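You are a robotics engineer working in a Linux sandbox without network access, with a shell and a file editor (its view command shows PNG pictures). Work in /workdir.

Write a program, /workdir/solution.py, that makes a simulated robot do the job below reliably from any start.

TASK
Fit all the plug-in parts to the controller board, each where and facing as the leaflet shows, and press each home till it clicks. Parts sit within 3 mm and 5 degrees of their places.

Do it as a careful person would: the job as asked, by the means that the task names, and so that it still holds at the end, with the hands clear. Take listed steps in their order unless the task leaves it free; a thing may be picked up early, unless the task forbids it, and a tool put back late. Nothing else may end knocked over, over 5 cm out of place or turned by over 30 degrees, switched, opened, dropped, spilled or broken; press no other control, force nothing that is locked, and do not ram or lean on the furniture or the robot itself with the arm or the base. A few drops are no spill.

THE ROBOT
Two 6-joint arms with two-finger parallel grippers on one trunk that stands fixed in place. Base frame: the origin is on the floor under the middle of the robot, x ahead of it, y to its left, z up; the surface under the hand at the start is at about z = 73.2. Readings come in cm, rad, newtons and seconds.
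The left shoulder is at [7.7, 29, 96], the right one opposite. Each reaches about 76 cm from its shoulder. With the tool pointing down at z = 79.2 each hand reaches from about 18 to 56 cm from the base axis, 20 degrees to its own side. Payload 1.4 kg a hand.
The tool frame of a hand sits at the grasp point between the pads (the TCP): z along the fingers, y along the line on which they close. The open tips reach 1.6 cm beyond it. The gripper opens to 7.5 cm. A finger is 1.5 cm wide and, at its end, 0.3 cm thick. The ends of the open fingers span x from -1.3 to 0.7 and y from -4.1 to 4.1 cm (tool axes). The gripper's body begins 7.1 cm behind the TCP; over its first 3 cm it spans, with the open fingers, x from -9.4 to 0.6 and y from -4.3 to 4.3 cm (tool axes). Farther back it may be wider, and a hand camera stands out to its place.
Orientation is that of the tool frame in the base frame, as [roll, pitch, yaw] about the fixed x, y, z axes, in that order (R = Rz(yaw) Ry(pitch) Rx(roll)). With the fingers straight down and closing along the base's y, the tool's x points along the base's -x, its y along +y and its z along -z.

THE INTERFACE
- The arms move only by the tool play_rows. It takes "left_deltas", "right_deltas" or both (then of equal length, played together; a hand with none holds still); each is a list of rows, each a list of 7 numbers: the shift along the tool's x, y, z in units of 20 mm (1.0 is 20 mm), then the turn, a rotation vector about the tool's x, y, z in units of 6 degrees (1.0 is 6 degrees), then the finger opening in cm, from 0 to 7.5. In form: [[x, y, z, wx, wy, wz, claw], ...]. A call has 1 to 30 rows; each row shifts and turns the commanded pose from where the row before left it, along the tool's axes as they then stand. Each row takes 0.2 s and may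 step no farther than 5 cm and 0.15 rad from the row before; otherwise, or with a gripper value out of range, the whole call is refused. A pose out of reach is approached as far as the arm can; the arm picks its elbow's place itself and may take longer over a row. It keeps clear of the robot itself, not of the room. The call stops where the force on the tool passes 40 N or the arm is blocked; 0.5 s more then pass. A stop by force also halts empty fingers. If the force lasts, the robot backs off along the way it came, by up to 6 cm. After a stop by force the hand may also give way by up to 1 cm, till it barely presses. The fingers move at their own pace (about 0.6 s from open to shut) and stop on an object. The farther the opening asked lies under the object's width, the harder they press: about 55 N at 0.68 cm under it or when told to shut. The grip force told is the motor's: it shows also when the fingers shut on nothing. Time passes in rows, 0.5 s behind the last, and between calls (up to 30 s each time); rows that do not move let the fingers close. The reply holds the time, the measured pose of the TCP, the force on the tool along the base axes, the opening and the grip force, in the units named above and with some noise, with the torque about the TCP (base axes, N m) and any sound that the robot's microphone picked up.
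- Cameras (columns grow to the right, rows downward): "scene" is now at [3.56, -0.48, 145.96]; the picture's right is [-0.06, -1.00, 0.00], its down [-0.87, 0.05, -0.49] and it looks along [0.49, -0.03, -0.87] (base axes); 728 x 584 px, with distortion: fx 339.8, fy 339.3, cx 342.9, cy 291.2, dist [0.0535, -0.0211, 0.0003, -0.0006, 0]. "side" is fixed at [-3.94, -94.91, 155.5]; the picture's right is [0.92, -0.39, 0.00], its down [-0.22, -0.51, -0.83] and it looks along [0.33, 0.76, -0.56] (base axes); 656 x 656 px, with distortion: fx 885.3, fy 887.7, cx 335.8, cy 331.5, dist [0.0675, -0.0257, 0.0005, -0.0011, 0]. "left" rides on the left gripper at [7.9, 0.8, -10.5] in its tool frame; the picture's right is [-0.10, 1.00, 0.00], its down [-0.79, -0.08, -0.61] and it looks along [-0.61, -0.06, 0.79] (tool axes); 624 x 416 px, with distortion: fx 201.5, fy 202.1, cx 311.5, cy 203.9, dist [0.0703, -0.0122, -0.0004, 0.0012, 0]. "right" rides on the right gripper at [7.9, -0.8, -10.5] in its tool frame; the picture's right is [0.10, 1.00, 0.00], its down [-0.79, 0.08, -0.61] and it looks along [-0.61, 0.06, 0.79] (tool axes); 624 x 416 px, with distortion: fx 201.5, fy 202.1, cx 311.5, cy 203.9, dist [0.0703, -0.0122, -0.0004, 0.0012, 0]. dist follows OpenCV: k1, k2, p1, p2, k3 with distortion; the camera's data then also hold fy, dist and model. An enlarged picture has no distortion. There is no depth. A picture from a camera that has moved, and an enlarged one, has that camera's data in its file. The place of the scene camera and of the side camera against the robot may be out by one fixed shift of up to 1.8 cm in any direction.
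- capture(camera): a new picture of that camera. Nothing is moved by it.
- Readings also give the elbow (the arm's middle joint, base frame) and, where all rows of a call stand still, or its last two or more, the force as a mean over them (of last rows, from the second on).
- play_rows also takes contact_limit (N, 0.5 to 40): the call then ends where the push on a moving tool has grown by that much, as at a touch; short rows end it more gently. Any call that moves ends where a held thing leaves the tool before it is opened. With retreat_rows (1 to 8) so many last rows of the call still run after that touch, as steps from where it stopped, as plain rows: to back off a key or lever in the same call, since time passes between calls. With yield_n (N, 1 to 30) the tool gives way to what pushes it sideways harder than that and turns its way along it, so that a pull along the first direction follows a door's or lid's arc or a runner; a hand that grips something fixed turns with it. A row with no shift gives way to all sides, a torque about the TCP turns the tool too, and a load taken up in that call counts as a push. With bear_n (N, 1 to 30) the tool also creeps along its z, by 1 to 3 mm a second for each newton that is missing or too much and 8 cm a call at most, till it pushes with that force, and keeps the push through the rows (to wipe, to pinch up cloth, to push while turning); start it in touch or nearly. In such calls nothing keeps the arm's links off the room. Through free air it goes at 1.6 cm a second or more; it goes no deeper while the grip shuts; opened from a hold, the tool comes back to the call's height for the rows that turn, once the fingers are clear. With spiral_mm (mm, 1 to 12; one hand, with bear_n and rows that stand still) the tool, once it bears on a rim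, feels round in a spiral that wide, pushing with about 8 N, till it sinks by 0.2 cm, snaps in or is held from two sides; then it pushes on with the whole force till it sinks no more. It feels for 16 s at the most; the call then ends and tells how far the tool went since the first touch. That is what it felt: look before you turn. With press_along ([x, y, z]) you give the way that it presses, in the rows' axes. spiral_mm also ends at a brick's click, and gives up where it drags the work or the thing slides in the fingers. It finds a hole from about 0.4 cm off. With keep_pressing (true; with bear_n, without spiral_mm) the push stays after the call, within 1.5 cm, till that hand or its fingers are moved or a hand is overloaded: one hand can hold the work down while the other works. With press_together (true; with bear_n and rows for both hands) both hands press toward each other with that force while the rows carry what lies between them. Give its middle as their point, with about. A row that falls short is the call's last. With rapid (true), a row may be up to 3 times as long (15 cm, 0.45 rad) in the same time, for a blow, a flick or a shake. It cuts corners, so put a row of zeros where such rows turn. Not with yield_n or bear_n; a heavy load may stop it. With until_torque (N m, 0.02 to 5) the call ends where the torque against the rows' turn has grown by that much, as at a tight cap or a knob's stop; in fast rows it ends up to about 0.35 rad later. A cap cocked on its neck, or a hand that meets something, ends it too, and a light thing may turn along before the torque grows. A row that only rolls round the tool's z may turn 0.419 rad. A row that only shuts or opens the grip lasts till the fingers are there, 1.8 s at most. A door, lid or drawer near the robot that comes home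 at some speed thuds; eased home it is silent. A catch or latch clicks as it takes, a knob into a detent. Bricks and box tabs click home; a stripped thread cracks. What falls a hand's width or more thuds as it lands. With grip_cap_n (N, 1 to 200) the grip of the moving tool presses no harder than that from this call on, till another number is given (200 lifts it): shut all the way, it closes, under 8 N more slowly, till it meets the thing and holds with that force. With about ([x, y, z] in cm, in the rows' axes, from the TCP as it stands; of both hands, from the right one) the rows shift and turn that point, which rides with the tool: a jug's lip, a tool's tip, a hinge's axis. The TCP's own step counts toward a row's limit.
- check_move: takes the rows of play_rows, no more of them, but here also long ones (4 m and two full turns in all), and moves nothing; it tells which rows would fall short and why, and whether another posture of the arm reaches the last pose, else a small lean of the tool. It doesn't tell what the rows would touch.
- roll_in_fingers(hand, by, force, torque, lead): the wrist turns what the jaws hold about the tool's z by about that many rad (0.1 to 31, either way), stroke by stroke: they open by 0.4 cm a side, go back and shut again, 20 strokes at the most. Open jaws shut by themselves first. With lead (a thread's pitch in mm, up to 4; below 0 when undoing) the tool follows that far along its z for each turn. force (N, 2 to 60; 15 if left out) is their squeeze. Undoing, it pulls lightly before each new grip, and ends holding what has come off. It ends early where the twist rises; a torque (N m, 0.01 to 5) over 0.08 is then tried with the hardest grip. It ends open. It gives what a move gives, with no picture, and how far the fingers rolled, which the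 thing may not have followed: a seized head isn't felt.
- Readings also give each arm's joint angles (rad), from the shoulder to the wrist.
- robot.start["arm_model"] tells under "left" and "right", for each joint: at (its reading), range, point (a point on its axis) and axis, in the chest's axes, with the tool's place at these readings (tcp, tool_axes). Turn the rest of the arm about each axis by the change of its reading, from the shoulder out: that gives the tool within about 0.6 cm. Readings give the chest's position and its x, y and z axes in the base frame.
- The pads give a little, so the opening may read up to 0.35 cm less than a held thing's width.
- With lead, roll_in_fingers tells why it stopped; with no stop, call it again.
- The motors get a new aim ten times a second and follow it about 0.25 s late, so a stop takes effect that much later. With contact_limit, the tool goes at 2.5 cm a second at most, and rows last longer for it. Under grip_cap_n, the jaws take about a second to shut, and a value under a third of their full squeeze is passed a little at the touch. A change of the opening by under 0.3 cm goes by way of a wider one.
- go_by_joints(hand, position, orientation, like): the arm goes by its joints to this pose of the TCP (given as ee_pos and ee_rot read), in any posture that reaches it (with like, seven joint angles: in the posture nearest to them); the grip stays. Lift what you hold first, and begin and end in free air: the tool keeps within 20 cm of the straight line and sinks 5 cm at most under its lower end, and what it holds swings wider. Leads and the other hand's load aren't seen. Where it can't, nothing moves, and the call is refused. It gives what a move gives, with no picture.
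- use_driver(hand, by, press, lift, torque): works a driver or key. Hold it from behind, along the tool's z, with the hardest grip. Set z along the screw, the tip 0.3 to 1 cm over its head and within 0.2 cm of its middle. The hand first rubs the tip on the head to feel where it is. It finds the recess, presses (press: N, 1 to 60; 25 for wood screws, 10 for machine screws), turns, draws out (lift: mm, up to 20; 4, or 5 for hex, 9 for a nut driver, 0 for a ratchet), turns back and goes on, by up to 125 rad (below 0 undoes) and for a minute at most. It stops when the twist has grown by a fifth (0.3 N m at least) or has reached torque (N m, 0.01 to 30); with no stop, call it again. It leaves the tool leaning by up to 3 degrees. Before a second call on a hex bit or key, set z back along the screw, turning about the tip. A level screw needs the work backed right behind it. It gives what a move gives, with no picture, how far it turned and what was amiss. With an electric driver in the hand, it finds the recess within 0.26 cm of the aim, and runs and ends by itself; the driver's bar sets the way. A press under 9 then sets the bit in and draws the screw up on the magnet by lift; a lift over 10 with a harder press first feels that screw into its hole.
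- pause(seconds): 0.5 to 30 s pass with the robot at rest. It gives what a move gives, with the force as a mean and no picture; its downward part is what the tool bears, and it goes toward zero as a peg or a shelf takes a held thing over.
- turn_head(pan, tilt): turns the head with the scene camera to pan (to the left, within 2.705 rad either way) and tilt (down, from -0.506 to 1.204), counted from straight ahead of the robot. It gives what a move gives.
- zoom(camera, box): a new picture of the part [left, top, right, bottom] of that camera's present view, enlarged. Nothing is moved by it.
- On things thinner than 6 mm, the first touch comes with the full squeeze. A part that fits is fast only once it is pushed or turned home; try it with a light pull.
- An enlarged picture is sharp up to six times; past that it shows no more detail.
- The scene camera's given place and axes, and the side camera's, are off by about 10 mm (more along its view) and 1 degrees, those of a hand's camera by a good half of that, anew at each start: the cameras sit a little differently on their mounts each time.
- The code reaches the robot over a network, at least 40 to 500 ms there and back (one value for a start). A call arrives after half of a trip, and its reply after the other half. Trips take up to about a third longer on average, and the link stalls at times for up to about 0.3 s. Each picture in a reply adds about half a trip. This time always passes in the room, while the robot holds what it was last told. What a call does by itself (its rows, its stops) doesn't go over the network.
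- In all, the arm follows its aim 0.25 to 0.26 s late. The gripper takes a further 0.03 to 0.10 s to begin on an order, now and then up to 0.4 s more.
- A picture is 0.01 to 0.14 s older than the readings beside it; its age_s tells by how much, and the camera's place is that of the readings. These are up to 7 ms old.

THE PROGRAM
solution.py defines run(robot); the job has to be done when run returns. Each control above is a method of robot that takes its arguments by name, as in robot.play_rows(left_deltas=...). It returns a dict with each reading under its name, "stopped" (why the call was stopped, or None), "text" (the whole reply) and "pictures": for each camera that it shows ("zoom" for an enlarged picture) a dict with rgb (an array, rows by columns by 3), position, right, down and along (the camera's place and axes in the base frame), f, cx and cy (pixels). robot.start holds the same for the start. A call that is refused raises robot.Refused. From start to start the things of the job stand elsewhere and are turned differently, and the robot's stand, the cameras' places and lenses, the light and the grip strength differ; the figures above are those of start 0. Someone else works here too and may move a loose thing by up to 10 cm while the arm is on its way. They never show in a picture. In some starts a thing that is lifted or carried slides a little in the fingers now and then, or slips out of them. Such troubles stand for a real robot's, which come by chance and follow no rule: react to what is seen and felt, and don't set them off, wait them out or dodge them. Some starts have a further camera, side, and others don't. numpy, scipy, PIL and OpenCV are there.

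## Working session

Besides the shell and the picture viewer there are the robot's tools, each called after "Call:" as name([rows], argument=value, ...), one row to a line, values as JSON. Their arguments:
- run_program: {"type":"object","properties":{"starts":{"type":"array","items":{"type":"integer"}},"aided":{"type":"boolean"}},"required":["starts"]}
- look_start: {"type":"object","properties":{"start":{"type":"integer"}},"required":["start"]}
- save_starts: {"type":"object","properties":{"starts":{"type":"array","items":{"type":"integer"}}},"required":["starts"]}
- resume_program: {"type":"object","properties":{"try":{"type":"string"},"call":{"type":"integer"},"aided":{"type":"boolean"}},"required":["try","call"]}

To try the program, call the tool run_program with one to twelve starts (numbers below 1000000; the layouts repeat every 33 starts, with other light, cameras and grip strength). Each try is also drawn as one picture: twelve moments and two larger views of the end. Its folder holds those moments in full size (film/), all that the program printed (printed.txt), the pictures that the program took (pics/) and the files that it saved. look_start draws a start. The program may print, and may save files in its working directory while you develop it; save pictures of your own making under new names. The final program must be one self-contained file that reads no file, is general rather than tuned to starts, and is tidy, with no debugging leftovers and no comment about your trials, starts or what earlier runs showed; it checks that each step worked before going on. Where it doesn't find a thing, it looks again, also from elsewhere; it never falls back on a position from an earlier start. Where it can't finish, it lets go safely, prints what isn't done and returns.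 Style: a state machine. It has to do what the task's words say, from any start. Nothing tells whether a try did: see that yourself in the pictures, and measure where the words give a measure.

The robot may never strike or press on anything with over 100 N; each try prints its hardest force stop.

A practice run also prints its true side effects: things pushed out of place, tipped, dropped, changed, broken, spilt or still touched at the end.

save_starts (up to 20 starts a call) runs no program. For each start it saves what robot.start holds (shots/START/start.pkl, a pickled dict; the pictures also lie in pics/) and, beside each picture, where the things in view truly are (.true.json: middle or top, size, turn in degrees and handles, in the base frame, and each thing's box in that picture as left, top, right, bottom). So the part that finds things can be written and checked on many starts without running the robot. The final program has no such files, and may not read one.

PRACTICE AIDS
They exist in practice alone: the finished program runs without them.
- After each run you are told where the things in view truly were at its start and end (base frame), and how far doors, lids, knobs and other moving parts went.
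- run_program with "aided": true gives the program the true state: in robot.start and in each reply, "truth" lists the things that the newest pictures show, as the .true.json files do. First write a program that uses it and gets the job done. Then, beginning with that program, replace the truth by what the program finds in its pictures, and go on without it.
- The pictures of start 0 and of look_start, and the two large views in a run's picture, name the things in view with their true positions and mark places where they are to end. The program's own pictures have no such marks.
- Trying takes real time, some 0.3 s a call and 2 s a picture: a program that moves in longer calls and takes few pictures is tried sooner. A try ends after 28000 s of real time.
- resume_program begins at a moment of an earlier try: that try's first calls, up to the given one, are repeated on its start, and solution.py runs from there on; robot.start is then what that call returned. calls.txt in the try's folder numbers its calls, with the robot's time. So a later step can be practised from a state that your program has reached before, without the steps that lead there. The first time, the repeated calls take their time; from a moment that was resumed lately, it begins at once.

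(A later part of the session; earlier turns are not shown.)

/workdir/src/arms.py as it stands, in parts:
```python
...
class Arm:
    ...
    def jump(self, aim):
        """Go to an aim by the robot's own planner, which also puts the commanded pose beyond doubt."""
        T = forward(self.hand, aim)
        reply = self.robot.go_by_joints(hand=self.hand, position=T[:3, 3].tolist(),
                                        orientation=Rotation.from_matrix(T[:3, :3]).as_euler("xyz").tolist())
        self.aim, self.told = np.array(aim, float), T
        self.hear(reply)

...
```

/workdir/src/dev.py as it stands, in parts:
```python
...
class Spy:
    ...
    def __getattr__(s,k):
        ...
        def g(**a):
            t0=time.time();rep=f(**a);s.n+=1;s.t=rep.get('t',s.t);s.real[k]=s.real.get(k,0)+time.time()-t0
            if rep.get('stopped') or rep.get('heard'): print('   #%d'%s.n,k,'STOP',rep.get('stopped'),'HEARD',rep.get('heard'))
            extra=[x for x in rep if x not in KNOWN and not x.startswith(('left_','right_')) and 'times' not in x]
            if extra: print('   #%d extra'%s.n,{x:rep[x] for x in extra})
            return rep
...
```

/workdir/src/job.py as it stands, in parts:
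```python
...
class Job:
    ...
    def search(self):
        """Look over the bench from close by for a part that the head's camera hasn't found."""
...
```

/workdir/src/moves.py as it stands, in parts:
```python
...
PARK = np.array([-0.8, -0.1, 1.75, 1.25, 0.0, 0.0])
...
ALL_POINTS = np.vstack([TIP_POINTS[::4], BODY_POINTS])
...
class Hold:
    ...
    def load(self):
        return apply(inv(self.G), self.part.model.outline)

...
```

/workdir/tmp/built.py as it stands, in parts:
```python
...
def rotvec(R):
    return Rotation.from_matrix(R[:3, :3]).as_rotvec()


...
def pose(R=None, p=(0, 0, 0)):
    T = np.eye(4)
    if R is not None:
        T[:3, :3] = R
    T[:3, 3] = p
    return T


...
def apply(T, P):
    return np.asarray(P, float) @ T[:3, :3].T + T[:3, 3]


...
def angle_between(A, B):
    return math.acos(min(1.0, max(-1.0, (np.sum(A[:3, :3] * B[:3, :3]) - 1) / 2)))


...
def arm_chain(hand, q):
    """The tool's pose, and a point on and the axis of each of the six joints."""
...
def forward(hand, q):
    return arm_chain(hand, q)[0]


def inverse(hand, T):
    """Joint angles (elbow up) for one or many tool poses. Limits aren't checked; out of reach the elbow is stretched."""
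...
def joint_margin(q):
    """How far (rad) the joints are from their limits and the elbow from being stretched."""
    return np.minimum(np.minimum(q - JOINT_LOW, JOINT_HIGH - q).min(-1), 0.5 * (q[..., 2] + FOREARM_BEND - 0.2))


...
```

```bash
cd /workdir; cat > lg.sh <<'EOF'
#!/bin/sh
# lg.sh RUN from to
awk -v a=${2:-0} -v b=${3:-99999} '/^\[[0-9]+ t/{n=substr($1,2)+0} n>=a&&n<=b' /workdir/runs/$1*/printed.txt | sed "s/,* *\"[a-z]* joints allow a turn about the tool's z of\": \[[^]]*\]//; s/out of reach, approached as far as the arm can//" | grep -v 'extra {}' | grep -v ' choose' | cut -c1-${4:-170}
EOF
chmod +x lg.sh; sed -i "s/and 'times' not in x\]/and 'times' not in x and 'allow a turn' not in x]/" src/dev.py; ./lg.sh 025 28 200
```

```text
[31 t46 r38] find_parts 
    blue driver [30.5 26.7 74.3] tilt 1 yaw -158 score 1.27
    blue driver [52.9 12.4 74.3] tilt 3 yaw 129 score 1.13
    blue driver [60.7 17.8 74.3] tilt 1 yaw -126 score 1.36
    purple driver [61.3  8.5 74.3] tilt 0 yaw -81 score 1.29
    processor [34.9 13.9 74. ] tilt 1 yaw 27 score 1.52
    relay [35.9 -5.1 74.8] tilt 0 yaw 47 score 1.50
    card [56.  26.4 75.1] tilt 0 yaw -93 score 1.22
    green plug [60.3 -7.4 74.2] tilt 1 yaw 77 score 1.65
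    orange plug [ 60.4 -14.3  74.2] tilt 0 yaw -52 score 1.31
    grey plug [ 34.6 -33.1  74.2] tilt 0 yaw -119 score 1.47
    red fuse [ 60.3 -22.4  73.3] tilt 87 yaw -109 score 1.55
    green fuse [ 39.7 -41.   73.3] tilt 88 yaw -158 score 1.75
    bridge [ 59.8 -33.9  75.1] tilt 3 yaw 67 score 1.37
[31 t46 r50] approach card
   plan 2.2 l y-30+ tip[0.05, 0.0, 2.12] fit
   #33 locate 1.02 [0.4 2.7 0.9] [ 0.06  0.1  -0.3 ]
   plan 3.1 l x+30- tip[0.0, 0.26, 2.12] fit
   plan 3.1 l x+30- tip[0.0, 0.26, 2.12] fit
   #35 locate 0.87 [  -6.8    1.1 -179.3] [ 0.25  0.03 -0.08]
   plan 1.5 l ?-15+ tip[0.0, 0.01, 2.01] drop [31.  4. 73.]
   #37 locate 0.91 [-3.7  2.7 -0.6] [-0.17 -0.01  0.22]
   plan 1.9 l ?-15+ tip[-0.03, 0.03, 2.07] drop [31.  4. 73.]
[37 t69 r67] grasp card
   reach 1 calls [-0.13 -0.13 -0.07]
   reach 3 calls [0.02 0.02 0.09]
[42 t80 r71] lift card
[43 t82 r72] put_down card
[48 t90 r78] approach card
   plan 1.8 l y-30+ tip[0.05, 0.0, 2.12] fit
   #49 extra {'left hand ': "row 5 (row 5: the arm would meet the robot's body; short by 0.4 cm and 0.0 rad)"}
   #50 locate 0.09 None
TROUBLE the card isn't where it was
[50 t92 r82] recover card
[50 t92 r82] look_around card
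[60 t97 r92] find_parts card
    blue driver [30.5 26.7 74.3] tilt 1 yaw -158 score 1.27
    blue driver [52.9 12.4 74.3] tilt 3 yaw 129 score 1.13
    blue driver [60.7 17.8 74.3] tilt 1 yaw -126 score 1.36
    purple driver [61.3  8.5 74.3] tilt 0 yaw -81 score 1.29
    processor [34.9 13.9 74. ] tilt 1 yaw 27 score 1.52
    relay [35.9 -5.1 74.8] tilt 0 yaw 47 score 1.50
    card [30.9  3.  73.2] tilt 90 yaw 179 score 1.77
    green plug [60.3 -7.4 74.2] tilt 1 yaw 77 score 1.65
    orange plug [ 60.4 -14.3  74.2] tilt 0 yaw -52 score 1.31
    grey plug [ 34.6 -33.1  74.2] tilt 0 yaw -119 score 1.47
    red fuse [ 60.3 -22.4  73.3] tilt 87 yaw -109 score 1.55
    green fuse [ 39.7 -41.   73.3] tilt 88 yaw -158 score 1.75
    bridge [ 59.8 -33.9  75.1] tilt 3 yaw 67 score 1.37
[60 t97 r95] approach card
   plan 5.6 l ?-15+ tip[-0.0, 0.03, 1.6] drop [30.  4. 73.]
   #62 locate 1.15 [3.4 0.1 0.2] [-0.47 -5.93 -0.06]
   plan 10.8 l x+105- tip[0.0, 0.35, 0.72] pass > y+15- tip[0.03, 0.0, 1.99] [36.  1. 85.]
   #64 locate 1.64 [-1.3  0.  -0. ] [-0.03 -0.04 -0.11]
   plan 10.8 l x+105- tip[0.0, 0.25, 0.72] pass > y+15- tip[0.03, 0.0, 1.99] [36.  1. 85.]
[64 t113 r107] grasp card
   reach 4 calls [-0.1  -0.04 -0.14]
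   reach 4 calls [-0.2  -0.14 -0.44]
[73 t124 r113] lift card
[74 t126 r114] inspect card
   #75 hold 0.84 w2.27 [-0.1 -1.5  0.3] [-0.   -0.02 -0.06]
   next 4.2 l x+105- tip[-0.02, -0.15, 0.83] pass > y+15- tip[0.03, 0.0, 1.99] [36.  1. 85.]
[75 t126 r115] pass_over card
   #77 hold 0.74 w2.27 [0.2 2.4 0.1] [ 0.32 -0.02 -0.54]
   reach 2 calls [ 0.04  0.05 -0.03]
   reach 4 calls [-0.12  0.02  0.08]
[91 t146 r130] inspect card
   #92 hold 0.87 w0.10 [ 0.  -0.1 -0.1] [-0.03 -0.01 -0.01]
   next 0.7 r y+15- tip[-0.15, -0.01, 1.92] fit
[92 t146 r131] align card
   #94 hold 0.87 w0.11 [-0.   0.1 -0. ] [ 0.01 -0.    0.01]
   #94 board 0.77 [-0.2 -0.1 -0.1] [0.1  0.02 0.1 ]
      off [-0.39  0.5   1.08] [1.  0.3 0.3] F [-1. -1.  2.] []
   reach 1 calls [0.05 0.16 0.08]
   creep True 3
   #101 hold 0.87 w0.11 [ 0.  -0.1  0. ] [-0.  0. -0.]
   #101 board 0.77 [-0.1 -0.   0. ] [-0.   -0.02 -0.01]
      off [-0.05 -0.01 -0.24] [-0.2  0.1 -0.2] F [-0. -1.  3.] []
      off [ 0.19  0.01 -0.03] [-0.2  0.1 -0.2] F [-0. -1.  3.] [-0.32]
   reach 1 calls [0.16 0.13 0.16]
   creep False 6
   #112 hold 0.87 w0.11 [ 0.  -0.1  0. ] [-0.01  0.   -0.  ]
   #112 board 0.78 [-0. -0.  0.] [-0.03 -0.01 -0.05]
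      off [-0.03 -0.04  0.2 ] [-0.   0.2 -0.2] F [-1. -0.  4.] [-0.32]
      off [-0.17 -0.05  0.08] [-0.   0.2 -0.2] F [-1. -0.  4.] [-0.32  0.04]
   reach 1 calls [-0.17  0.   -0.28]
   creep False 6
   #123 hold 0.87 w0.11 [-0.   0.1 -0. ] [ 0. -0.  0.]
   #123 board 0.77 [-0.  -0.   0.1] [-0.01 -0.06 -0.04]
      off [ 0.36 -0.59 -0.31] [-1.3 -1.3 -0.1] F [-1. -0.  1.] [-0.32  0.04]
      off [ 0.49 -0.58 -0.19] [-1.3 -1.3 -0.1] F [-1. -0.  1.] [-0.32  0.04 -0.59]
   reach 1 calls [-0.1  -0.   -0.21]
   creep True 2
   #130 hold 0.87 w0.11 [0. 0. 0.] [-0.05  0.   -0.03]
   #130 board 0.77 [ 0.   0.1 -0.2] [0.1  0.09 0.13]
      off [ 0.11  0.01 -0.03] [-0.3 -0.6 -0.2] F [-0.  1.  3.] [-0.32  0.04 -0.59]
      off [ 0.1   0.01 -0.03] [-0.3 -0.6 -0.2] F [-0.  1.  3.] [ 0.04 -0.59 -0.32]
   reach 1 calls [0.06 0.26 0.05]
   creep True 2
   #137 hold 0.87 w0.11 [ 0.1 -0.2 -0. ] [ 0.04 -0.    0.03]
   #137 board 0.77 [ 0.  -0.   0.1] [-0.07 -0.08 -0.09]
      off [-0.07  0.02  0.19] [ 0.4  0.1 -0. ] F [-4. -2.  5.] [ 0.04 -0.59 -0.32]
      off [-0.07  0.02  0.19] [ 0.4  0.1 -0. ] F [-4. -2.  5.] [-0.59 -0.32  0.03]
[137 t192 r166] press card
   push -14.0 [-0. -1. 12.] 
   push -19.0 [-1. -1. 16.] 
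   push -24.0 [-3. -2. 21.] 
   push -29.0 [-3. -1. 25.] 
   push -34.0 [ 0. -0. 28.] 
   #143 hold 0.87 w0.11 [ 0.   0.1 -0. ] [-0.  0. -0.]
   #143 board 0.63 [0.1 0.3 0.3] [ 0.39 -0.51  0.32]
      off [-0.11 -0.01  0.15] [-0.1 -0.2  0.1] F [ 0. -0. 28.] [-0.59 -0.32  0.03]
   push -1.0 [-2. -0.  8.] 
[145 t201 r173] align card
   #147 hold 0.87 w0.11 [-0.1 -0.1 -0. ] [ 0. -0.  0.]
   #147 board 0.78 [-0.2 -0.2  0. ] [ 0.1  -0.04  0.  ]
      off [-0.15  0.08  1.15] [-0.1  0.1  0.5] F [-5. -3.  1.] [-0.59 -0.32  0.03]
   reach 1 calls [0.03 0.11 0.18]
   creep True 4
   #155 hold 0.87 w0.11 [ 0.1  0.2 -0. ] [ 0.01 -0.   -0.  ]
   #155 board 0.78 [-0.2  0.1 -0.1] [0.02 0.09 0.12]
      off [ 0.16  0.01 -0.29] [ 0.3 -0.6 -0.3] F [1. 1. 2.] [-0.59 -0.32  0.03]
      off [ 0.16  0.01 -0.29] [ 0.3 -0.6 -0.3] F [1. 1. 2.] [-0.32  0.03 -0.71]
   reach 1 calls [0.01 0.01 0.24]
   creep True 2
   #162 hold 0.87 w0.11 [-0.  -0.2  0. ] [-0.02  0.   -0.01]
   #162 board 0.77 [ 0.1 -0.  -0. ] [-0.02 -0.06 -0.04]
      off [-0.19  0.06  0.19] [0.2 0.3 0.5] F [-2. -1.  5.] [-0.32  0.03 -0.71]
      off [-0.45  0.04 -0.03] [0.2 0.3 0.5] F [-2. -1.  5.] [ 0.03 -0.71  0.03]
   reach 1 calls [ 0.16 -0.01 -0.07]
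   creep True 5
   #172 hold 0.87 w0.11 [-0.1 -0.   0. ] [ 0. -0.  0.]
   #172 board 0.78 [ 0.  0. -0.] [0.04 0.03 0.05]
      off [ 0.   -0.29 -0.03] [-0.9  0.4 -0.2] F [-2. -1.  4.] [ 0.03 -0.71  0.03]
      off [ 0.01 -0.29 -0.02] [-0.9  0.4 -0.2] F [-2. -1.  4.] [-0.71  0.03  0.02]
   reach 1 calls [0.17 0.19 0.05]
   creep True 5
   #182 hold 0.87 w0.11 [-0.   0.2  0. ] [-0.04  0.   -0.02]
   #182 board 0.77 [-0. -0.  0.] [-0.03 -0.02 -0.04]
      off [-0.1  -0.02 -0.18] [ 0.2 -0.  -0. ] F [0. 0. 3.] [-0.71  0.03  0.02]
      off [-0.1  -0.02 -0.18] [ 0.2 -0.  -0. ] F [0. 0. 3.] [ 0.03  0.02 -0.2 ]
   reach 1 calls [-0.14  0.04  0.18]
   creep True 6
   #193 hold 0.87 w0.11 [ 0.1 -0.1 -0.1] [0.03 0.   0.01]
   #193 board 0.78 [ 0.   0.1 -0. ] [0.05 0.06 0.07]
      off [ 0.01  0.03 -0.08] [ 0.2 -0.4 -0.1] F [-0.  1.  2.] [ 0.03  0.02 -0.2 ]
      off [ 0.06  0.03 -0.04] [ 0.2 -0.4 -0.1] F [-0.  1.  2.] [ 0.02 -0.2  -0.03]
[193 t247 r209] press card
   push -14.0 [-1.  0.  7.] 
   #195 play_rows STOP None HEARD snap
   push -19.0 [ 2.  1. 10.] snap
   #196 hold 0.82 w0.11 [-0.3 -2.8  0.1] [-0.47  0.04 -0.42]
   #196 board 0.75 [0.1 0.1 0.1] [ 0.06 -0.07 -0.06]
      off [-0.52 -0.06 -0.87] [-0.5  2.3  0. ] F [ 2.  1. 10.] []
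   push -1.0 [-3. -1.  1.] 
[200 t255 r215] verify card
   #201 board 0.73 [ 0.1 -0.2  0. ] [-0.19 -0.   -0.1 ]
Fitted the card (CARD).
```

```bash
cd /workdir; ./lg.sh 025 395 470
```

```text
[407 t503 r403] press grey plug
   push -14.0 [ 5.  4. 12.] 
   #409 play_rows STOP None HEARD snap
   push -19.0 [ 3.  1. 15.] snap
   #410 hold 0.92 w1.00 [ 0.   0.3 -0. ] [ 0.01 -0.   -0.  ]
   #410 board 0.59 [-0.1  0.  -0. ] [ 0.04 -0.01  0.09]
      off [ 0.02 -0.04 -0.68] [ 0.5  0.  -0.3] F [ 3.  1. 15.] [-0.27 -0.44]
   push -1.0 [-8. -5. -1.] 
[414 t511 r409] verify grey plug
   #415 board 0.69 [0.  0.  0.1] [-0.07  0.07 -0.02]
Fitted the grey plug (FAN).
[415 t511 r410] approach red fuse
   plan 7.0 r x-60- tip[0.0, 0.11, 0.89] pass > y+15- tip[0.03, 0.0, 1.35] [37. -0. 86.]
   #417 locate 1.46 [ 0.2  1.4 -0.3] [ 0.39 -0.14 -0.33]
   plan 7.0 r x-60- tip[0.0, 0.11, 0.89] pass > y+15- tip[0.03, 0.0, 1.35] [37. -0. 86.]
[417 t514 r412] grasp red fuse
   reach 1 calls [ 0.12  0.03 -0.05]
   reach 1 calls [-0.33 -0.02 -0.3 ]
[420 t520 r414] lift red fuse
[421 t521 r416] inspect red fuse
   #422 hold 0.88 w1.69 [ 0.8 -0.3 -0.2] [-0.07  0.03 -0.09]
   next 5.0 r x-60- tip[0.02, 0.12, 0.62] pass > y+15- tip[0.03, 0.0, 1.35] [37. -0. 86.]
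[422 t521 r416] pass_over red fuse
   #424 hold 0.88 w1.72 [ 0.5  0.  -0.1] [ 0.01  0.   -0.02]
   #425 extra {'left hand ': "row 10 (row 10: the arm would meet the robot's body; short by 0.3 cm and 0.0 rad)"}
   #427 extra {'left hand ': "row 1 (row 1: the arm would meet the robot's body; short by 1.4 cm and 0.052 rad)"}
   #429 extra {'left hand ': "row 1 (row 1: the arm would meet the robot's body; short by 1.1 cm and 0.262 rad)"}
   reach 5 calls [-0.03 -0.13 -3.58]
   reach 5 calls [ 1.64  0.94 -3.23]
   #439 play_rows STOP None HEARD thud, thud
[442 t547 r434] inspect red fuse
   #443 hold 0.36 w0.00 [ 0.  0. -0.] [-0.24 -0.01  0.32]
   next 12.1 l y+15- tip[3.15, -0.01, 4.24] pass > x-90+ tip[0.0, -0.16, 1.2] [36. -1. 85.]
[443 t547 r434] pass_over red fuse
   #445 hold 0.01 w0.00 [ 0.  0. -0.] [ 0. -0. -0.]
TROUBLE the red fuse has slipped
[445 t550 r436] recover red fuse
[451 t560 r441] look_around red fuse
   #452 extra {'left hand ': 'row 1 (row 1: joint 4 at its end (1 is at the shoulder); short by 4.9 cm and 0.052 rad)'}
[461 t562 r450] find_parts red fuse
    blue driver [30.5 26.7 74.3] tilt 1 yaw -158 score 1.27
    blue driver None
    blue driver None
    purple driver None
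    processor None
    relay [35.9 -5.1 74.8] tilt 0 yaw 47 score 1.50
    red fuse None
    green fuse [ 39.7 -41.   73.3] tilt 88 yaw -158 score 1.75
    bridge [ 59.8 -33.9  75.1] tilt 3 yaw 67 score 1.37
[461 t562 r476] search red fuse
   #462 extra {'left hand ': 'row 1 (row 1: joint 4 at its end (1 is at the shoulder); short by 8.2 cm and 0.279 rad)'}
   #464 extra {'left hand ': 'row 1 (row 1: joint 4 at its end (1 is at the shoulder); short by 13.2 cm and 0.332 rad)'}
   #466 extra {'left hand ': 'row 1 (row 1: joint 4 at its end (1 is at the shoulder); short by 7.7 cm and 0.349 rad)'}
   #468 extra {'left hand ': 'row 1 (row 1: joint 4 at its end (1 is at the shoulder); short by 11.0 cm and 0.384 rad)'}
   #470 extra {'left hand ': 'row 1 (row 1: joint 4 at its end (1 is at the shoulder); short by 10.3 cm and 0.227 rad)'}
   #472 extra {'left hand ': 'row 1 (row 1: joint 4 at its end (1 is at the shoulder); short by 11.7 cm and 0.244 rad)'}
   #474 extra {'left hand ': 'row 1 (row 1: joint 4 at its end (1 is at the shoulder); short by 8.8 cm and 0.349 rad)'}
   #475 extra {'right hand ': 'row 7 (row 7: the arm would meet the other arm; short by 0.7 cm and 0.017 rad)'}
   #477 extra {'left hand ': 'row 1 (row 1: joint 4 at its end (1 is at the shoulder); short by 9.9 cm and 0.349 rad)'}
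   #480 extra {'left hand ': 'row 1 (row 1: joint 4 at its end (1 is at the shoulder); short by 8.7 cm and 0.314 rad)'}
   #483 extra {'left hand ': 'row 1 (row 1: joint 4 at its end (1 is at the shoulder); short by 10.1 cm and 0.367 rad)'}
   #486 extra {'left hand ': 'row 1 (row 1: joint 4 at its end (1 is at the shoulder); short by 10.0 cm and 0.367 rad)'}
   #489 extra {'left hand ': 'row 1 (row 1: joint 4 at its end (1 is at the shoulder); short by 10.3 cm and 0.367 rad)'}
   #492 extra {'left hand ': 'row 1 (row 1: joint 4 at its end (1 is at the shoulder); short by 10.2 cm and 0.384 rad)'}
   #495 extra {'left hand ': 'row 1 (row 1: joint 4 at its end (1 is at the shoulder); short by 10.4 cm and 0.384 rad)'}
   #498 extra {'left hand ': 'row 1 (row 1: joint 4 at its end (1 is at the shoulder); short by 9.9 cm and 0.384 rad)'}
   #499 extra {'right hand ': "row 6 (row 6: the arm would meet the robot's body; short by 1.2 cm and 0.017 rad)"}
```

```bash
cd /workdir; python view.py 025 m.jpg 380 4 33 35 37 94 101 196 424 w426; ./lg.sh 025 200 320 | grep -v -E 'hold|reach|creep' | head -70
```

```text
[200 t255 r215] verify card
   #201 board 0.73 [ 0.1 -0.2  0. ] [-0.19 -0.   -0.1 ]
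Fitted the card (CARD).
[201 t255 r216] approach green plug
   plan 4.8 r x-30+ tip[0.0, -0.05, 1.15] put [31.  4. 73.]
   #203 locate 1.68 [ 1.   3.1 -0.7] [ 0.21  0.11 -0.05]
   plan 5.2 r x-30+ tip[0.0, -0.05, 1.15] put [31.  4. 73.]
[203 t259 r218] grasp green plug
[208 t266 r222] lift green plug
[209 t268 r223] inspect green plug
   next 3.9 r x-30+ tip[-0.01, 0.06, 1.25] put [31.  4. 73.]
[210 t268 r224] put_down green plug
[215 t277 r229] approach green plug
   plan 0.9 l y+0+ tip[-0.11, 0.0, 1.36] fit
   #218 locate 1.46 [-0.4 -0.8 -0.3] [ 0.17 -0.54 -0.24]
   plan 0.9 l y+0+ tip[-0.11, 0.0, 1.36] fit
[218 t284 r233] grasp green plug
[224 t293 r236] lift green plug
[225 t294 r238] inspect green plug
   next 0.6 l y+0+ tip[-0.15, 0.07, 1.33] fit
[226 t294 r239] align green plug
   #228 board 0.60 [-0.1  0.  -0. ] [-0.07  0.19  0.05]
      off [-0.61  0.41  1.25] [0.5 0.  0.4] F [ 0. -0.  2.] []
   #238 board 0.56 [ 0.  -0.1 -0.1] [ 0.03 -0.05 -0.06]
      off [-0.06 -0.19 -0.32] [-0.8  0.5 -0.2] F [ 1. -0.  3.] []
      off [-0.25 -0.15 -0.03] [-0.8  0.5 -0.2] F [ 1. -0.  3.] [-0.35]
   #248 board 0.57 [-0.  -0.1  0. ] [-0.05  0.03  0.05]
      off [-0.07  0.01 -0.08] [-0.6  0.4 -0.1] F [ 2. -0.  4.] [-0.35]
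      off [-0.09  0.01 -0.05] [-0.6  0.4 -0.1] F [ 2. -0.  4.] [-0.35 -0.41]
[248 t317 r256] press green plug
   push -14.0 [ 1.  0. 11.] 
   push -19.0 [-1.  1. 14.] 
   #251 play_rows STOP None HEARD snap
   push -24.0 [ 1. -0. 19.] snap
   #252 board 0.57 [0. 0. 0.] [-0.01  0.07 -0.04]
      off [-0.02 -0.01 -0.75] [-0.8  0.2 -0.1] F [ 1. -0. 19.] [-0.35 -0.41]
   push -1.0 [ 0. -2.  2.] 
[256 t326 r263] verify green plug
   #257 board 0.51 [ 0.  -0.  -0.1] [-0.02 -0.1   0.01]
Fitted the green plug (POWER).
[257 t326 r264] approach orange plug
   plan 2.1 r x+30- tip[0.0, 0.05, 1.63] fit
   #260 locate 1.21 [ 0.1  0.3 -0.1] [ 0.09  0.16 -0.19]
   plan 2.1 r x+30- tip[0.0, 0.05, 1.63] fit
[260 t331 r269] grasp orange plug
[264 t338 r272] lift orange plug
[265 t340 r273] inspect orange plug
   next 1.3 r x+30- tip[0.04, -0.22, 1.75] fit
[266 t340 r273] align orange plug
   #268 board 0.64 [ 0.1 -0.1  0.2] [0.07 0.09 0.01]
      off [-0.62 -0.74  1.4 ] [ 0.1 -0.   1.1] F [0. 0. 2.] []
   #275 board 0.61 [-0.1  0.3  0. ] [ 0.2   0.01 -0.06]
      off [ 0.14 -0.1  -0.1 ] [-0.3  0.1 -0.3] F [2. 2. 5.] []
      off [ 0.15 -0.21 -0.05] [-0.3  0.1 -0.3] F [2. 2. 5.] [-0.12]
   #282 board 0.61 [-0. -0.  0.] [-0.   -0.    0.01]
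      off [-0.08 -0.07 -0.04] [-0.  -0.5  0.5] F [1. 1. 4.] [-0.12]
      off [-0.08 -0.06 -0.05] [-0.  -0.5  0.5] F [1. 1. 4.] [-0.12 -0.09]
[282 t357 r287] press orange plug
   push -14.0 [ 2.  2. 12.] 
   push -19.0 [-1.  1. 17.] 
   push -24.0 [ 2.  2. 21.] 
   push -29.0 [ 1.  2. 25.] 
   push -34.0 [ 1.  2. 28.] 
   #288 board 0.58 [ 0.5  0.2 -0.4] [-0.25 -0.74 -0.02]
      off [-0.05 -0.03 -0.12] [ 0.5 -1.   0.3] F [ 1.  2. 28.] [-0.12 -0.09]
   push -1.0 [-0.  2.  6.] 
[290 t366 r294] align orange plug
   #292 board 0.62 [ 0.  -0.1  0.3] [0.12 0.07 0.01]
      off [ 0.23 -0.25  1.08] [-0.8 -0.6  0.6] F [-0.  1.  2.] [-0.12 -0.09]
   #301 board 0.63 [-0.   0.2  0. ] [ 0.1   0.04 -0.01]
```

View /workdir/tmp/m.jpg

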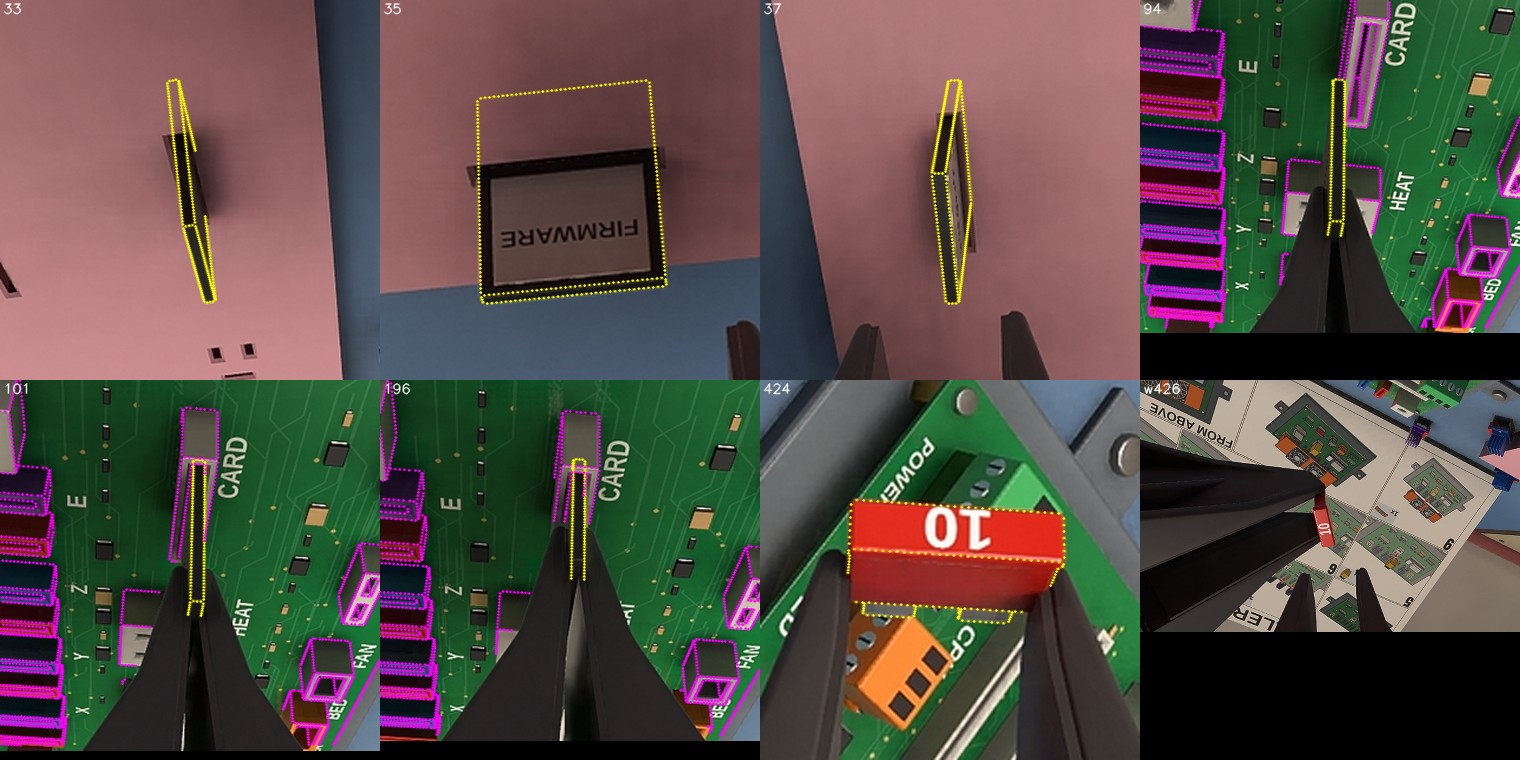

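View /workdir/start0/pics/000_side.png

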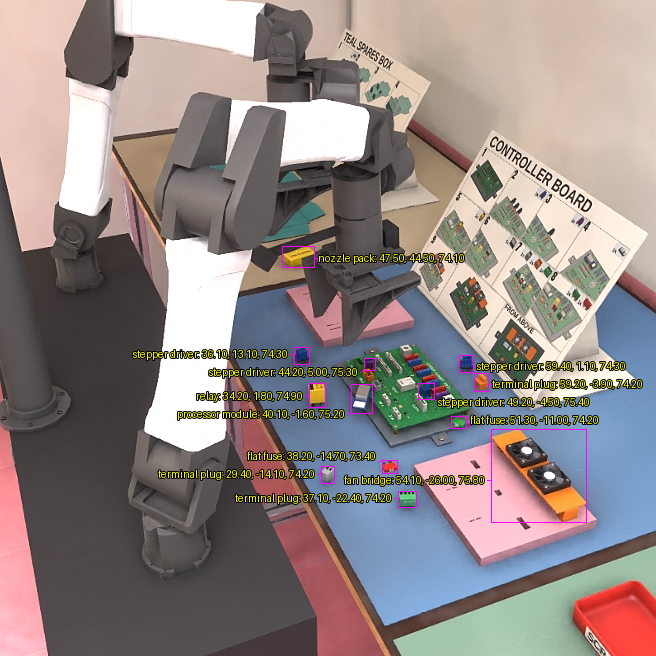

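```bash
cd /workdir; cat > solution.py <<'EOF'
import sys,pickle
sys.path.insert(0,'/workdir/src')
from job import *
def rows_of(start,Ts):
    rows=[]
    for T in Ts:
        step=inv(start)@T;start=T
        rows.append([*(step[:3,3]/2).tolist(),*(rotvec(step)/math.radians(6)).tolist(),4.0])
    return rows
def run(robot):
    rng=np.random.default_rng(0);out=[]
    arms=[Arm(robot,h) for h in SIDE]
    for a in arms: a.jump(PARK)
    for arm in arms:
      q0=inverse(arm.hand,pose(ry(math.pi),(38,15*SIDE[arm.hand],92)));arm.jump(q0)
      for k in range(170):
        while True:
            T=pose(Rotation.random(random_state=rng).as_matrix(),(rng.uniform(16,42),SIDE[arm.hand]*rng.uniform(-12,45),rng.uniform(74,100)))
            q=inverse(arm.hand,T)
            if joint_margin(q)>.04 and T[2,2]<.5 and np.linalg.norm(forward(arm.hand,q)-T)<1e-3 and (k%3==0 or apply(T,ALL_POINTS[:,:3])[:,0].min()<20): break
        qs=[q0+(q-q0)*s for s in np.linspace(0,1,17)[1:]**.6]
        try: r=robot.check_move(**{arm.hand+'_deltas':rows_of(arm.told,[forward(arm.hand,x) for x in qs])})
        except robot.Refused as e: r=dict(text='REFUSED '+str(e))
        out.append((arm.hand,qs,r['text']))
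        if k<4: print(r)
      arm.jump(PARK)
    pickle.dump(out,open('check.pkl','wb'))
EOF
```

```text
(no output)
```

Call:
run_program(starts=[27])

```text
start 27: the program ran to its end; ended at 40 s after 346 calls; force stops 0; side effects: none; picture: runs/026_start27/film.png
truly, at the start (base frame, cm): stepper driver middle [51.9, 13.8, 74.3], turned 131.0 degrees; stepper driver middle [29.1, 27.4, 74.3], turned -157.0 degrees; stepper driver middle [59.6, 19.4, 74.3], turned -125.0 degrees; stepper driver middle [60.5, 10.2, 74.3], turned -80.0 degrees; processor module middle [33.9, 14.8, 74.1], turned 29.0 degrees; relay middle [35.4, -4.1, 74.9], turned 49.0 degrees; memory card middle [54.8, 28.0, 75.0], turned -90.0 degrees; terminal plug middle [59.9, -5.7, 74.2], turned 78.0 degrees; terminal plug middle [60.2, -12.6, 74.2], turned -50.0 degrees; terminal plug middle [35.0, -32.1, 74.2], turned -116.0 degrees; flat fuse middle [60.5, -20.7, 73.4], turned -108.0 degrees; flat fuse middle [40.3, -39.8, 73.4], turned 21.0 degrees; fan bridge middle [60.3, -32.3, 75.2], turned 69.0 degrees; nozzle pack middle [47.5, 44.5, 74.1], turned -170.0 degrees
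truly, at the end (base frame, cm): stepper driver middle [51.9, 13.8, 74.3], turned 131.0 degrees; stepper driver middle [29.1, 27.4, 74.3], turned -157.0 degrees; stepper driver middle [59.6, 19.4, 74.3], turned -125.0 degrees; stepper driver middle [60.5, 10.2, 74.3], turned -80.0 degrees; processor module middle [33.9, 14.8, 74.1], turned 29.0 degrees; relay middle [35.4, -4.1, 74.9], turned 49.0 degrees; memory card middle [54.8, 28.0, 75.0], turned -90.0 degrees; terminal plug middle [59.9, -5.7, 74.2], turned 78.0 degrees; terminal plug middle [60.2, -12.6, 74.2], turned -50.0 degrees; terminal plug middle [35.0, -32.1, 74.2], turned -116.0 degrees; flat fuse middle [60.5, -20.7, 73.4], turned -108.0 degrees; flat fuse middle [40.3, -39.8, 73.4], turned 21.0 degrees; fan bridge middle [60.3, -32.3, 75.2], turned 69.0 degrees; teal spares box right lid wing middle [36.8, 64.5, 73.3], turned to 0.0 degrees (shut 90.0, open 0.0); nozzle pack middle [47.5, 44.5, 74.1], turned -170.0 degrees; teal spares box lid flap middle [47.0, 56.0, 73.3], turned to 0.0 degrees (shut 90.0, open 0.0)
truly, parts that move: teal spares box right lid wing turns from 90 (shut) to 0 (open) degrees: 0 at the start, 0 to 0 on the way, 0 at the end; teal spares box lid flap turns from 90 (shut) to 0 (open) degrees: 0 at the start, 0 to 0 on the way, 0 at the end
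{'stopped': None, 'text': "left hand would fall short: row 11, 12, 13, 14, 15, 16 (row 11: the arm would meet the robot's body; short by 1.0 cm and 0.122 rad; no clear posture reaches the last pose from here)", 'left hand would fall short': "row 11, 12, 13, 14, 15, 16 (row 11: the arm would meet the robot's body; short by 1.0 cm and 0.122 rad; no clear posture reaches the last pose from here)", 'pictures': {}}
{'stopped': None, 'text': "left hand would fall short: row 12, 13, 14, 15, 16 (row 12: the arm would meet the robot's body; short by 0.4 cm and 0.035 rad; no clear posture reaches the last pose from here)", 'left hand would fall short': "row 12, 13, 14, 15, 16 (row 12: the arm would meet the robot's body; short by 0.4 cm and 0.035 rad; no clear posture reaches the last pose from here)", 'pictures': {}}
{'stopped': None, 'text': 'every row is in reach', 'every row is in reach': '', 'pictures': {}}
{'stopped': None, 'text': 'every row is in reach', 'every row is in reach': '', 'pictures': {}}
{'stopped': None, 'text': 'every row is in reach', 'every row is in reach': '', 'pictures': {}}
{'stopped': None, 'text': 'every row is in reach', 'every row is in reach': '', 'pictures': {}}
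{'stopped': None, 'text': 'every row is in reach', 'every row is in reach': '', 'pictures': {}}
{'stopped': None, 'text': "right hand would fall short: row 16 (row 16: the arm would meet the robot's body; short by 0.9 cm and 0.035 rad; no clear posture reaches the last pose from here)", 'right hand would fall short': "row 16 (row 16: the arm would meet the robot's body; short by 0.9 cm and 0.035 rad; no clear posture reaches the last pose from here)", 'pictures': {}}
```

```bash
cd /workdir; cat > tmp/ck.py <<'EOF'
import pickle,sys,re,collections;sys.path.insert(0,'src')
from job import *
np.set_printoptions(precision=1,suppress=True,linewidth=200)
R=pickle.load(open('runs/026_start27/check.pkl','rb'))
print(collections.Counter(re.sub(r'[\d.]+','',t.split('(')[1].split(';')[0]) if '(' in t else t[:40] for _,_,t in R))
good=[];edge=[]
for hand,qs,t in R:
    m=re.search(r"\(row (\d+): ([^;]*); short by ([\d.]+) cm and ([\d.]+)",t)
    if not m:
        if 'every' in t: good+=[(hand,q) for q in qs]
        continue
    k=int(m[1])-1;good+=[(hand,q) for q in qs[:k]]
    if 'body' in m[2] and k>0:
        A,B=forward(hand,qs[k-1]),forward(hand,qs[k])
        s=np.clip(np.mean([float(m[3])/np.linalg.norm(A[:3,3]-B[:3,3]),float(m[4])/angle_between(A,B)]),0,1)
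        edge.append((hand,qs[k]+(qs[k-1]-qs[k])*s))
pickle.dump((good,edge),open('tmp/body.pkl','wb'))
im=np.full((700,1400,3),255,np.uint8)
def parts(hand,q):
    T,P,A=arm_chain(hand,q)
    return dict(tip=apply(T,(0,0,1.6)),cam=apply(T,(8.2,0,-11.7)),wrist=P[4],knuckle=P[3],palm=apply(T,(-8,0,-7)))
for hand,q in edge[:45]:
    p=parts(hand,q);print(hand[0],np.round(q,2).tolist(),' '.join('%s %s'%(k[0],v) for k,v in p.items()))
print(len(edge))
EOF
python tmp/ck.py
```

```text
Counter({'every row is in reach': 219, "row : the arm would meet the robot's body": 121})
l [1.14, 0.62, 2.33, 0.04, 0.61, -0.49] t [28.3 10.5 73.1] c [20.5 16.9 85. ] w [18.1  3.7 87.3] k [17.7  4.7 94.6] p [23.7  1.4 78.9]
l [0.86, 0.51, 2.3, 0.64, 0.29, -0.8] t [24.1 21.6 75.9] c [24.9 23.4 91.4] w [23.1 10.1 90.7] k [24.6  8.3 97.7] p [22.8 10.8 80.4]
l [-0.44, 1.17, 1.92, 1.32, -0.79, -0.74] t [20.8 25.  78.7] c [18.1 38.5 86.1] w [29.9 41.3 80. ] k [36.3 44.4 82.2] p [29.9 31.8 76. ]
l [-0.76, 0.21, 2.29, 1.36, -0.78, -0.24] t [21.4 27.9 92.7] c [ 13.5  35.3 104. ] w [ 22.   45.1 100.2] k [ 25.6  48.5 105.7] p [26.  38.7 93.2]
l [-0.92, 0.53, 2.1, 1.02, -0.25, 0.44] t [21.6 39.9 80.7] c [21.7 40.  96.3] w [23.7 53.1 93.8] k [ 25.8  56.  100.3] p [23.3 51.1 83.8]
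l [-1.11, 1.04, 1.86, 1.24, -0.43, 1.21] t [23.6 40.  76.3] c [30.  49.5 87. ] w [19.5 57.1 83. ] k [22.2 62.6 87. ] p [16.8 49.6 76.5]
l [1.12, 0.49, 2.01, 0.93, 0.38, -0.33] t [23.4 12.8 81.8] c [19.6 14.9 96.7] w [19.9  1.4 96.3] k [ 20.8  -0.5 103.4] p [22.4  2.  86.3]
l [1.12, 0.75, 2.24, -0.78, 0.6, 1.6] t [ 33.6 -11.8  77. ] c [ 18.6 -13.6  81. ] w [21.5 -2.  87.5] k [18.9  3.3 91.9] p [31.1 -2.6 83.9]
l [0.43, 0.27, 2.7, -0.24, 0.94, 0.26] t [32.6 33.2 79.2] c [18.8 26.4 81.7] w [26.  20.7 91.6] k [23.3 22.  98.4] p [34.2 26.1 88.5]
l [1.0, 0.03, 2.51, 0.28, 0.6, 0.74] t [26.8 12.1 81.8] c [12.2 12.5 87.3] w [19.   9.8 98.7] k [ 17.7  11.8 105.7] p [27.7  9.9 93.3]
l [1.23, 0.75, 1.84, 0.81, 0.59, -0.18] t [25.6  7.1 77.4] c [18.2  9.6 90.9] w [18.2 -4.  90.6] k [18.8 -5.7 97.7] p [23.2 -3.6 81.6]
l [0.28, -0.08, 2.78, 0.25, -0.32, 0.79] t [20.3 16.9 78.9] c [11.9 17.9 92. ] w [22.6 25.3 95.5] k [ 21.3  25.6 102.8] p [26.7 23.5 86.2]
l [1.2, 0.59, 1.89, 0.76, 0.54, 0.31] t [24.5  5.1 79. ] c [13.6  8.1 89.9] w [18.9 -3.3 94.9] k [ 19.2  -4.  102.2] p [25.4 -3.6 86.8]
l [1.13, 0.71, 2.12, 0.36, 0.65, -0.07] t [27.9 10.4 73.2] c [17.8 14.1 84.5] w [19.9  1.  87.2] k [20.   0.7 94.6] p [26.3  0.5 79.3]
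l [-1.38, 0.14, 2.31, 1.34, -0.47, -0.03] t [15.5 36.3 90.8] c [  9.5  38.1 105.1] w [ 10.1  51.  101.1] k [ 10.9  55.4 107. ] p [14.  47.9 92.1]
l [1.1, 0.79, 1.65, 1.21, 0.37, -0.94] t [27.4  9.7 80.9] c [29.9  7.8 96.2] w [23.  -3.5 93.5] k [24.6 -6.7 99.9] p [22.4 -0.5 83.6]
l [1.08, 0.79, 2.37, -1.07, 0.65, 0.84] t [34.8 -6.4 75.5] c [19.3 -4.8 74.2] w [21.3  1.  86.3] k [18.3  6.7 89.9] p [31.4 -1.  85.3]
l [1.29, 0.76, 1.96, -0.19, 0.84, 0.46] t [30.4 -9.4 75.8] c [15.9 -3.8 76.5] w [17.3 -8.4 89.2] k [16.1 -4.3 95.2] p [ 26.8 -11.5  86.8]
l [0.13, 0.14, 2.77, 0.24, 0.47, -1.33] t [23.3 39.9 77.9] c [21.6 41.3 93.4] w [23.  27.8 92.2] k [23.1 27.8 99.6] p [23.9 29.  82. ]
l [0.88, 0.97, 2.05, 1.25, 0.68, -0.44] t [24.2 28.5 82.1] c [24.9 18.7 94.3] w [22.8  9.9 84.3] k [27.   4.8 87.5] p [22.6 17.8 77.6]
l [0.51, -0.88, 2.86, 0.95, 0.76, -1.91] t [23.8 37.9 91.5] c [ 21.7  35.  106.7] w [ 13.1  26.1 101.3] k [ 11.7  26.8 108.5] p [15.8 29.4 91.9]
l [1.32, -0.13, 2.33, 1.33, 0.61, 0.16] t [18.  23.4 93.2] c [  8.6  24.8 105.6] w [ 10.8  11.4 105.7] k [ 11.6   8.7 112.6] p [16.8 12.5 97.4]
l [0.38, -0.71, 2.39, 1.14, 0.01, -0.19] t [19.4 25.9 93.8] c [  8.8  31.5 103.8] w [ 17.3  25.5 112.4] k [ 15.   26.4 119.4] p [ 23.1  22.7 104.4]
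l [1.01, -0.56, 2.65, 1.36, 1.17, 1.78] t [22.8 31.6 93.6] c [10.2 22.6 91. ] w [ 11.3  21.5 104.4] k [ 12.5  19.6 111.5] p [ 19.5  27.7 104.1]
l [0.87, 0.45, 2.4, -0.15, -0.55, -0.58] t [21.7 -0.3 74.7] c [23.5 14.3 79.8] w [24.9  7.5 91.4] k [22.8 10.  98.1] p [23.5 -1.3 86.2]
l [-0.36, 0.01, 2.57, 0.57, 0.21, 0.4] t [20.5 37.8 79.3] c [15.5 29.6 91.7] w [25.1 37.2 97.5] k [ 25.1  37.3 104.9] p [27.  41.6 88.4]
l [1.46, 0.71, 1.61, 1.07, 0.97, -1.55] t [27.6 -5.5 90. ] c [ 21.7  -9.5 103.9] w [10.4 -9.2 96.5] k [ 10.6 -11.  103.7] p [16.  -6.6 88.3]
l [1.02, 0.62, 1.98, 1.18, 0.43, 0.95] t [18.9 17.1 80.8] c [ 9.9  9.6 91.1] w [21.9  3.9 93.7] k [24.2  0.1 99.6] p [26.1  9.7 86.4]
l [0.91, -0.89, 2.88, 0.73, 0.62, 1.83] t [22.3 20.6 85.9] c [10.7 12.4 92.5] w [ 11.7  22.6 101.3] k [  9.9  25.  108.1] p [19.3 26.6 95.6]
l [1.25, 0.96, 1.15, 1.36, 0.39, 0.92] t [21.1 -4.1 80.3] c [10.1 -6.1 91.2] w [ 20.2 -13.1  96.7] k [ 20.9 -15.4 103.7] p [ 26.1 -10.8  88.6]
l [-0.55, 0.65, 2.22, 1.31, -0.57, 0.52] t [20.3 25.1 87.5] c [ 25.2  32.5 100.3] w [26.3 42.4 91.2] k [31.8 45.8 94.9] p [22.9 36.  84. ]
l [0.48, -0.41, 2.64, 0.8, 0.5, -0.27] t [22.  32.6 86.8] c [11.7 33.  98.6] w [ 19.7  22.9 102.7] k [ 18.9  23.2 110. ] p [25.4 24.1 94.2]
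l [0.53, 0.56, 2.34, 0.98, 0.7, -0.11] t [21.  35.3 83.4] c [18.2 27.8 96.9] w [25.7 18.5 90.5] k [30.  16.  95.9] p [26.5 24.9 82.5]
l [-0.85, 1.21, 1.88, 1.32, -0.54, 0.98] t [24.  31.4 77.2] c [31.8 41.7 86. ] w [23.7 50.1 78.9] k [28.4 55.4 81.1] p [19.7 41.9 74.1]
l [0.59, 1.13, 1.92, 1.34, 0.67, 0.82] t [19.7 31.5 78.8] c [16.4 18.1 86.2] w [28.5 15.1 81. ] k [34.3 11.2 83.3] p [28.9 24.5 76.8]
l [0.34, 0.96, 2.74, -1.06, 1.41, -1.54] t [29.6 41.4 82. ] c [20.8 32.  90.8] w [24.1 23.5 80.7] k [20.7 24.7 87.2] p [29.5 31.1 76.3]
l [1.02, 0.07, 2.42, 0.9, 0.7, 0.42] t [22.3 23.4 85.8] c [10.1 22.1 95.3] w [17.4 11.5 99.4] k [ 18.3  10.  106.5] p [24.5 14.  92.4]
l [1.3, 0.45, 1.91, 0.73, 0.73, 1.17] t [24.  -0.7 82.7] c [ 9.1 -1.3 87.4] w [15.5 -4.  99. ] k [ 15.4  -3.7 106.4] p [24.5 -3.2 94.1]
l [0.22, -0.54, 2.73, 0.68, -0.25, 1.06] t [20.2 18.3 85.6] c [11.7 16.5 98.6] w [ 19.5  26.9 102.3] k [ 17.5  27.4 109.4] p [24.  26.6 93. ]
l [-0.87, 1.04, 2.21, 0.84, -0.59, 1.28] t [23.6 29.8 73.5] c [30.  38.8 84.5] w [20.3 47.1 80.1] k [24.1 51.7 84.4] p [17.4 39.8 73.4]
l [-0.94, 0.84, 2.45, 0.4, -0.77, 1.55] t [27.7 32.7 73.7] c [29.5 40.9 86.9] w [18.  46.3 82.2] k [20.3 49.4 88.5] p [18.5 40.  74.1]
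l [0.89, 0.42, 2.2, 0.9, 0.32, -0.91] t [25.  20.9 80.9] c [27.  21.6 96.3] w [23.3  8.6 95. ] k [ 25.    6.5 101.8] p [22.5 10.1 84.8]
l [0.45, 0.23, 2.62, -0.33, -0.75, 0.4] t [26.4  5.1 81.9] c [17.4 16.8 87. ] w [28.7 19.1 94.1] k [ 24.8  21.  100. ] p [33.  10.9 89.6]
l [1.39, 0.48, 1.93, 0.45, 0.8, -1.53] t [28.9 -6.3 89. ] c [ 24.3  -2.4 103.5] w [12.5 -6.6 98.2] k [ 12.2  -4.5 105.3] p [17.4 -8.5 89.4]
l [0.14, 0.92, 2.29, 0.77, -1.04, 1.31] t [20.2 10.  79.3] c [29.8 16.2 89.9] w [27.6 27.  82.2] k [33.  26.3 87.1] p [21.4 21.3 76.2]
121
```

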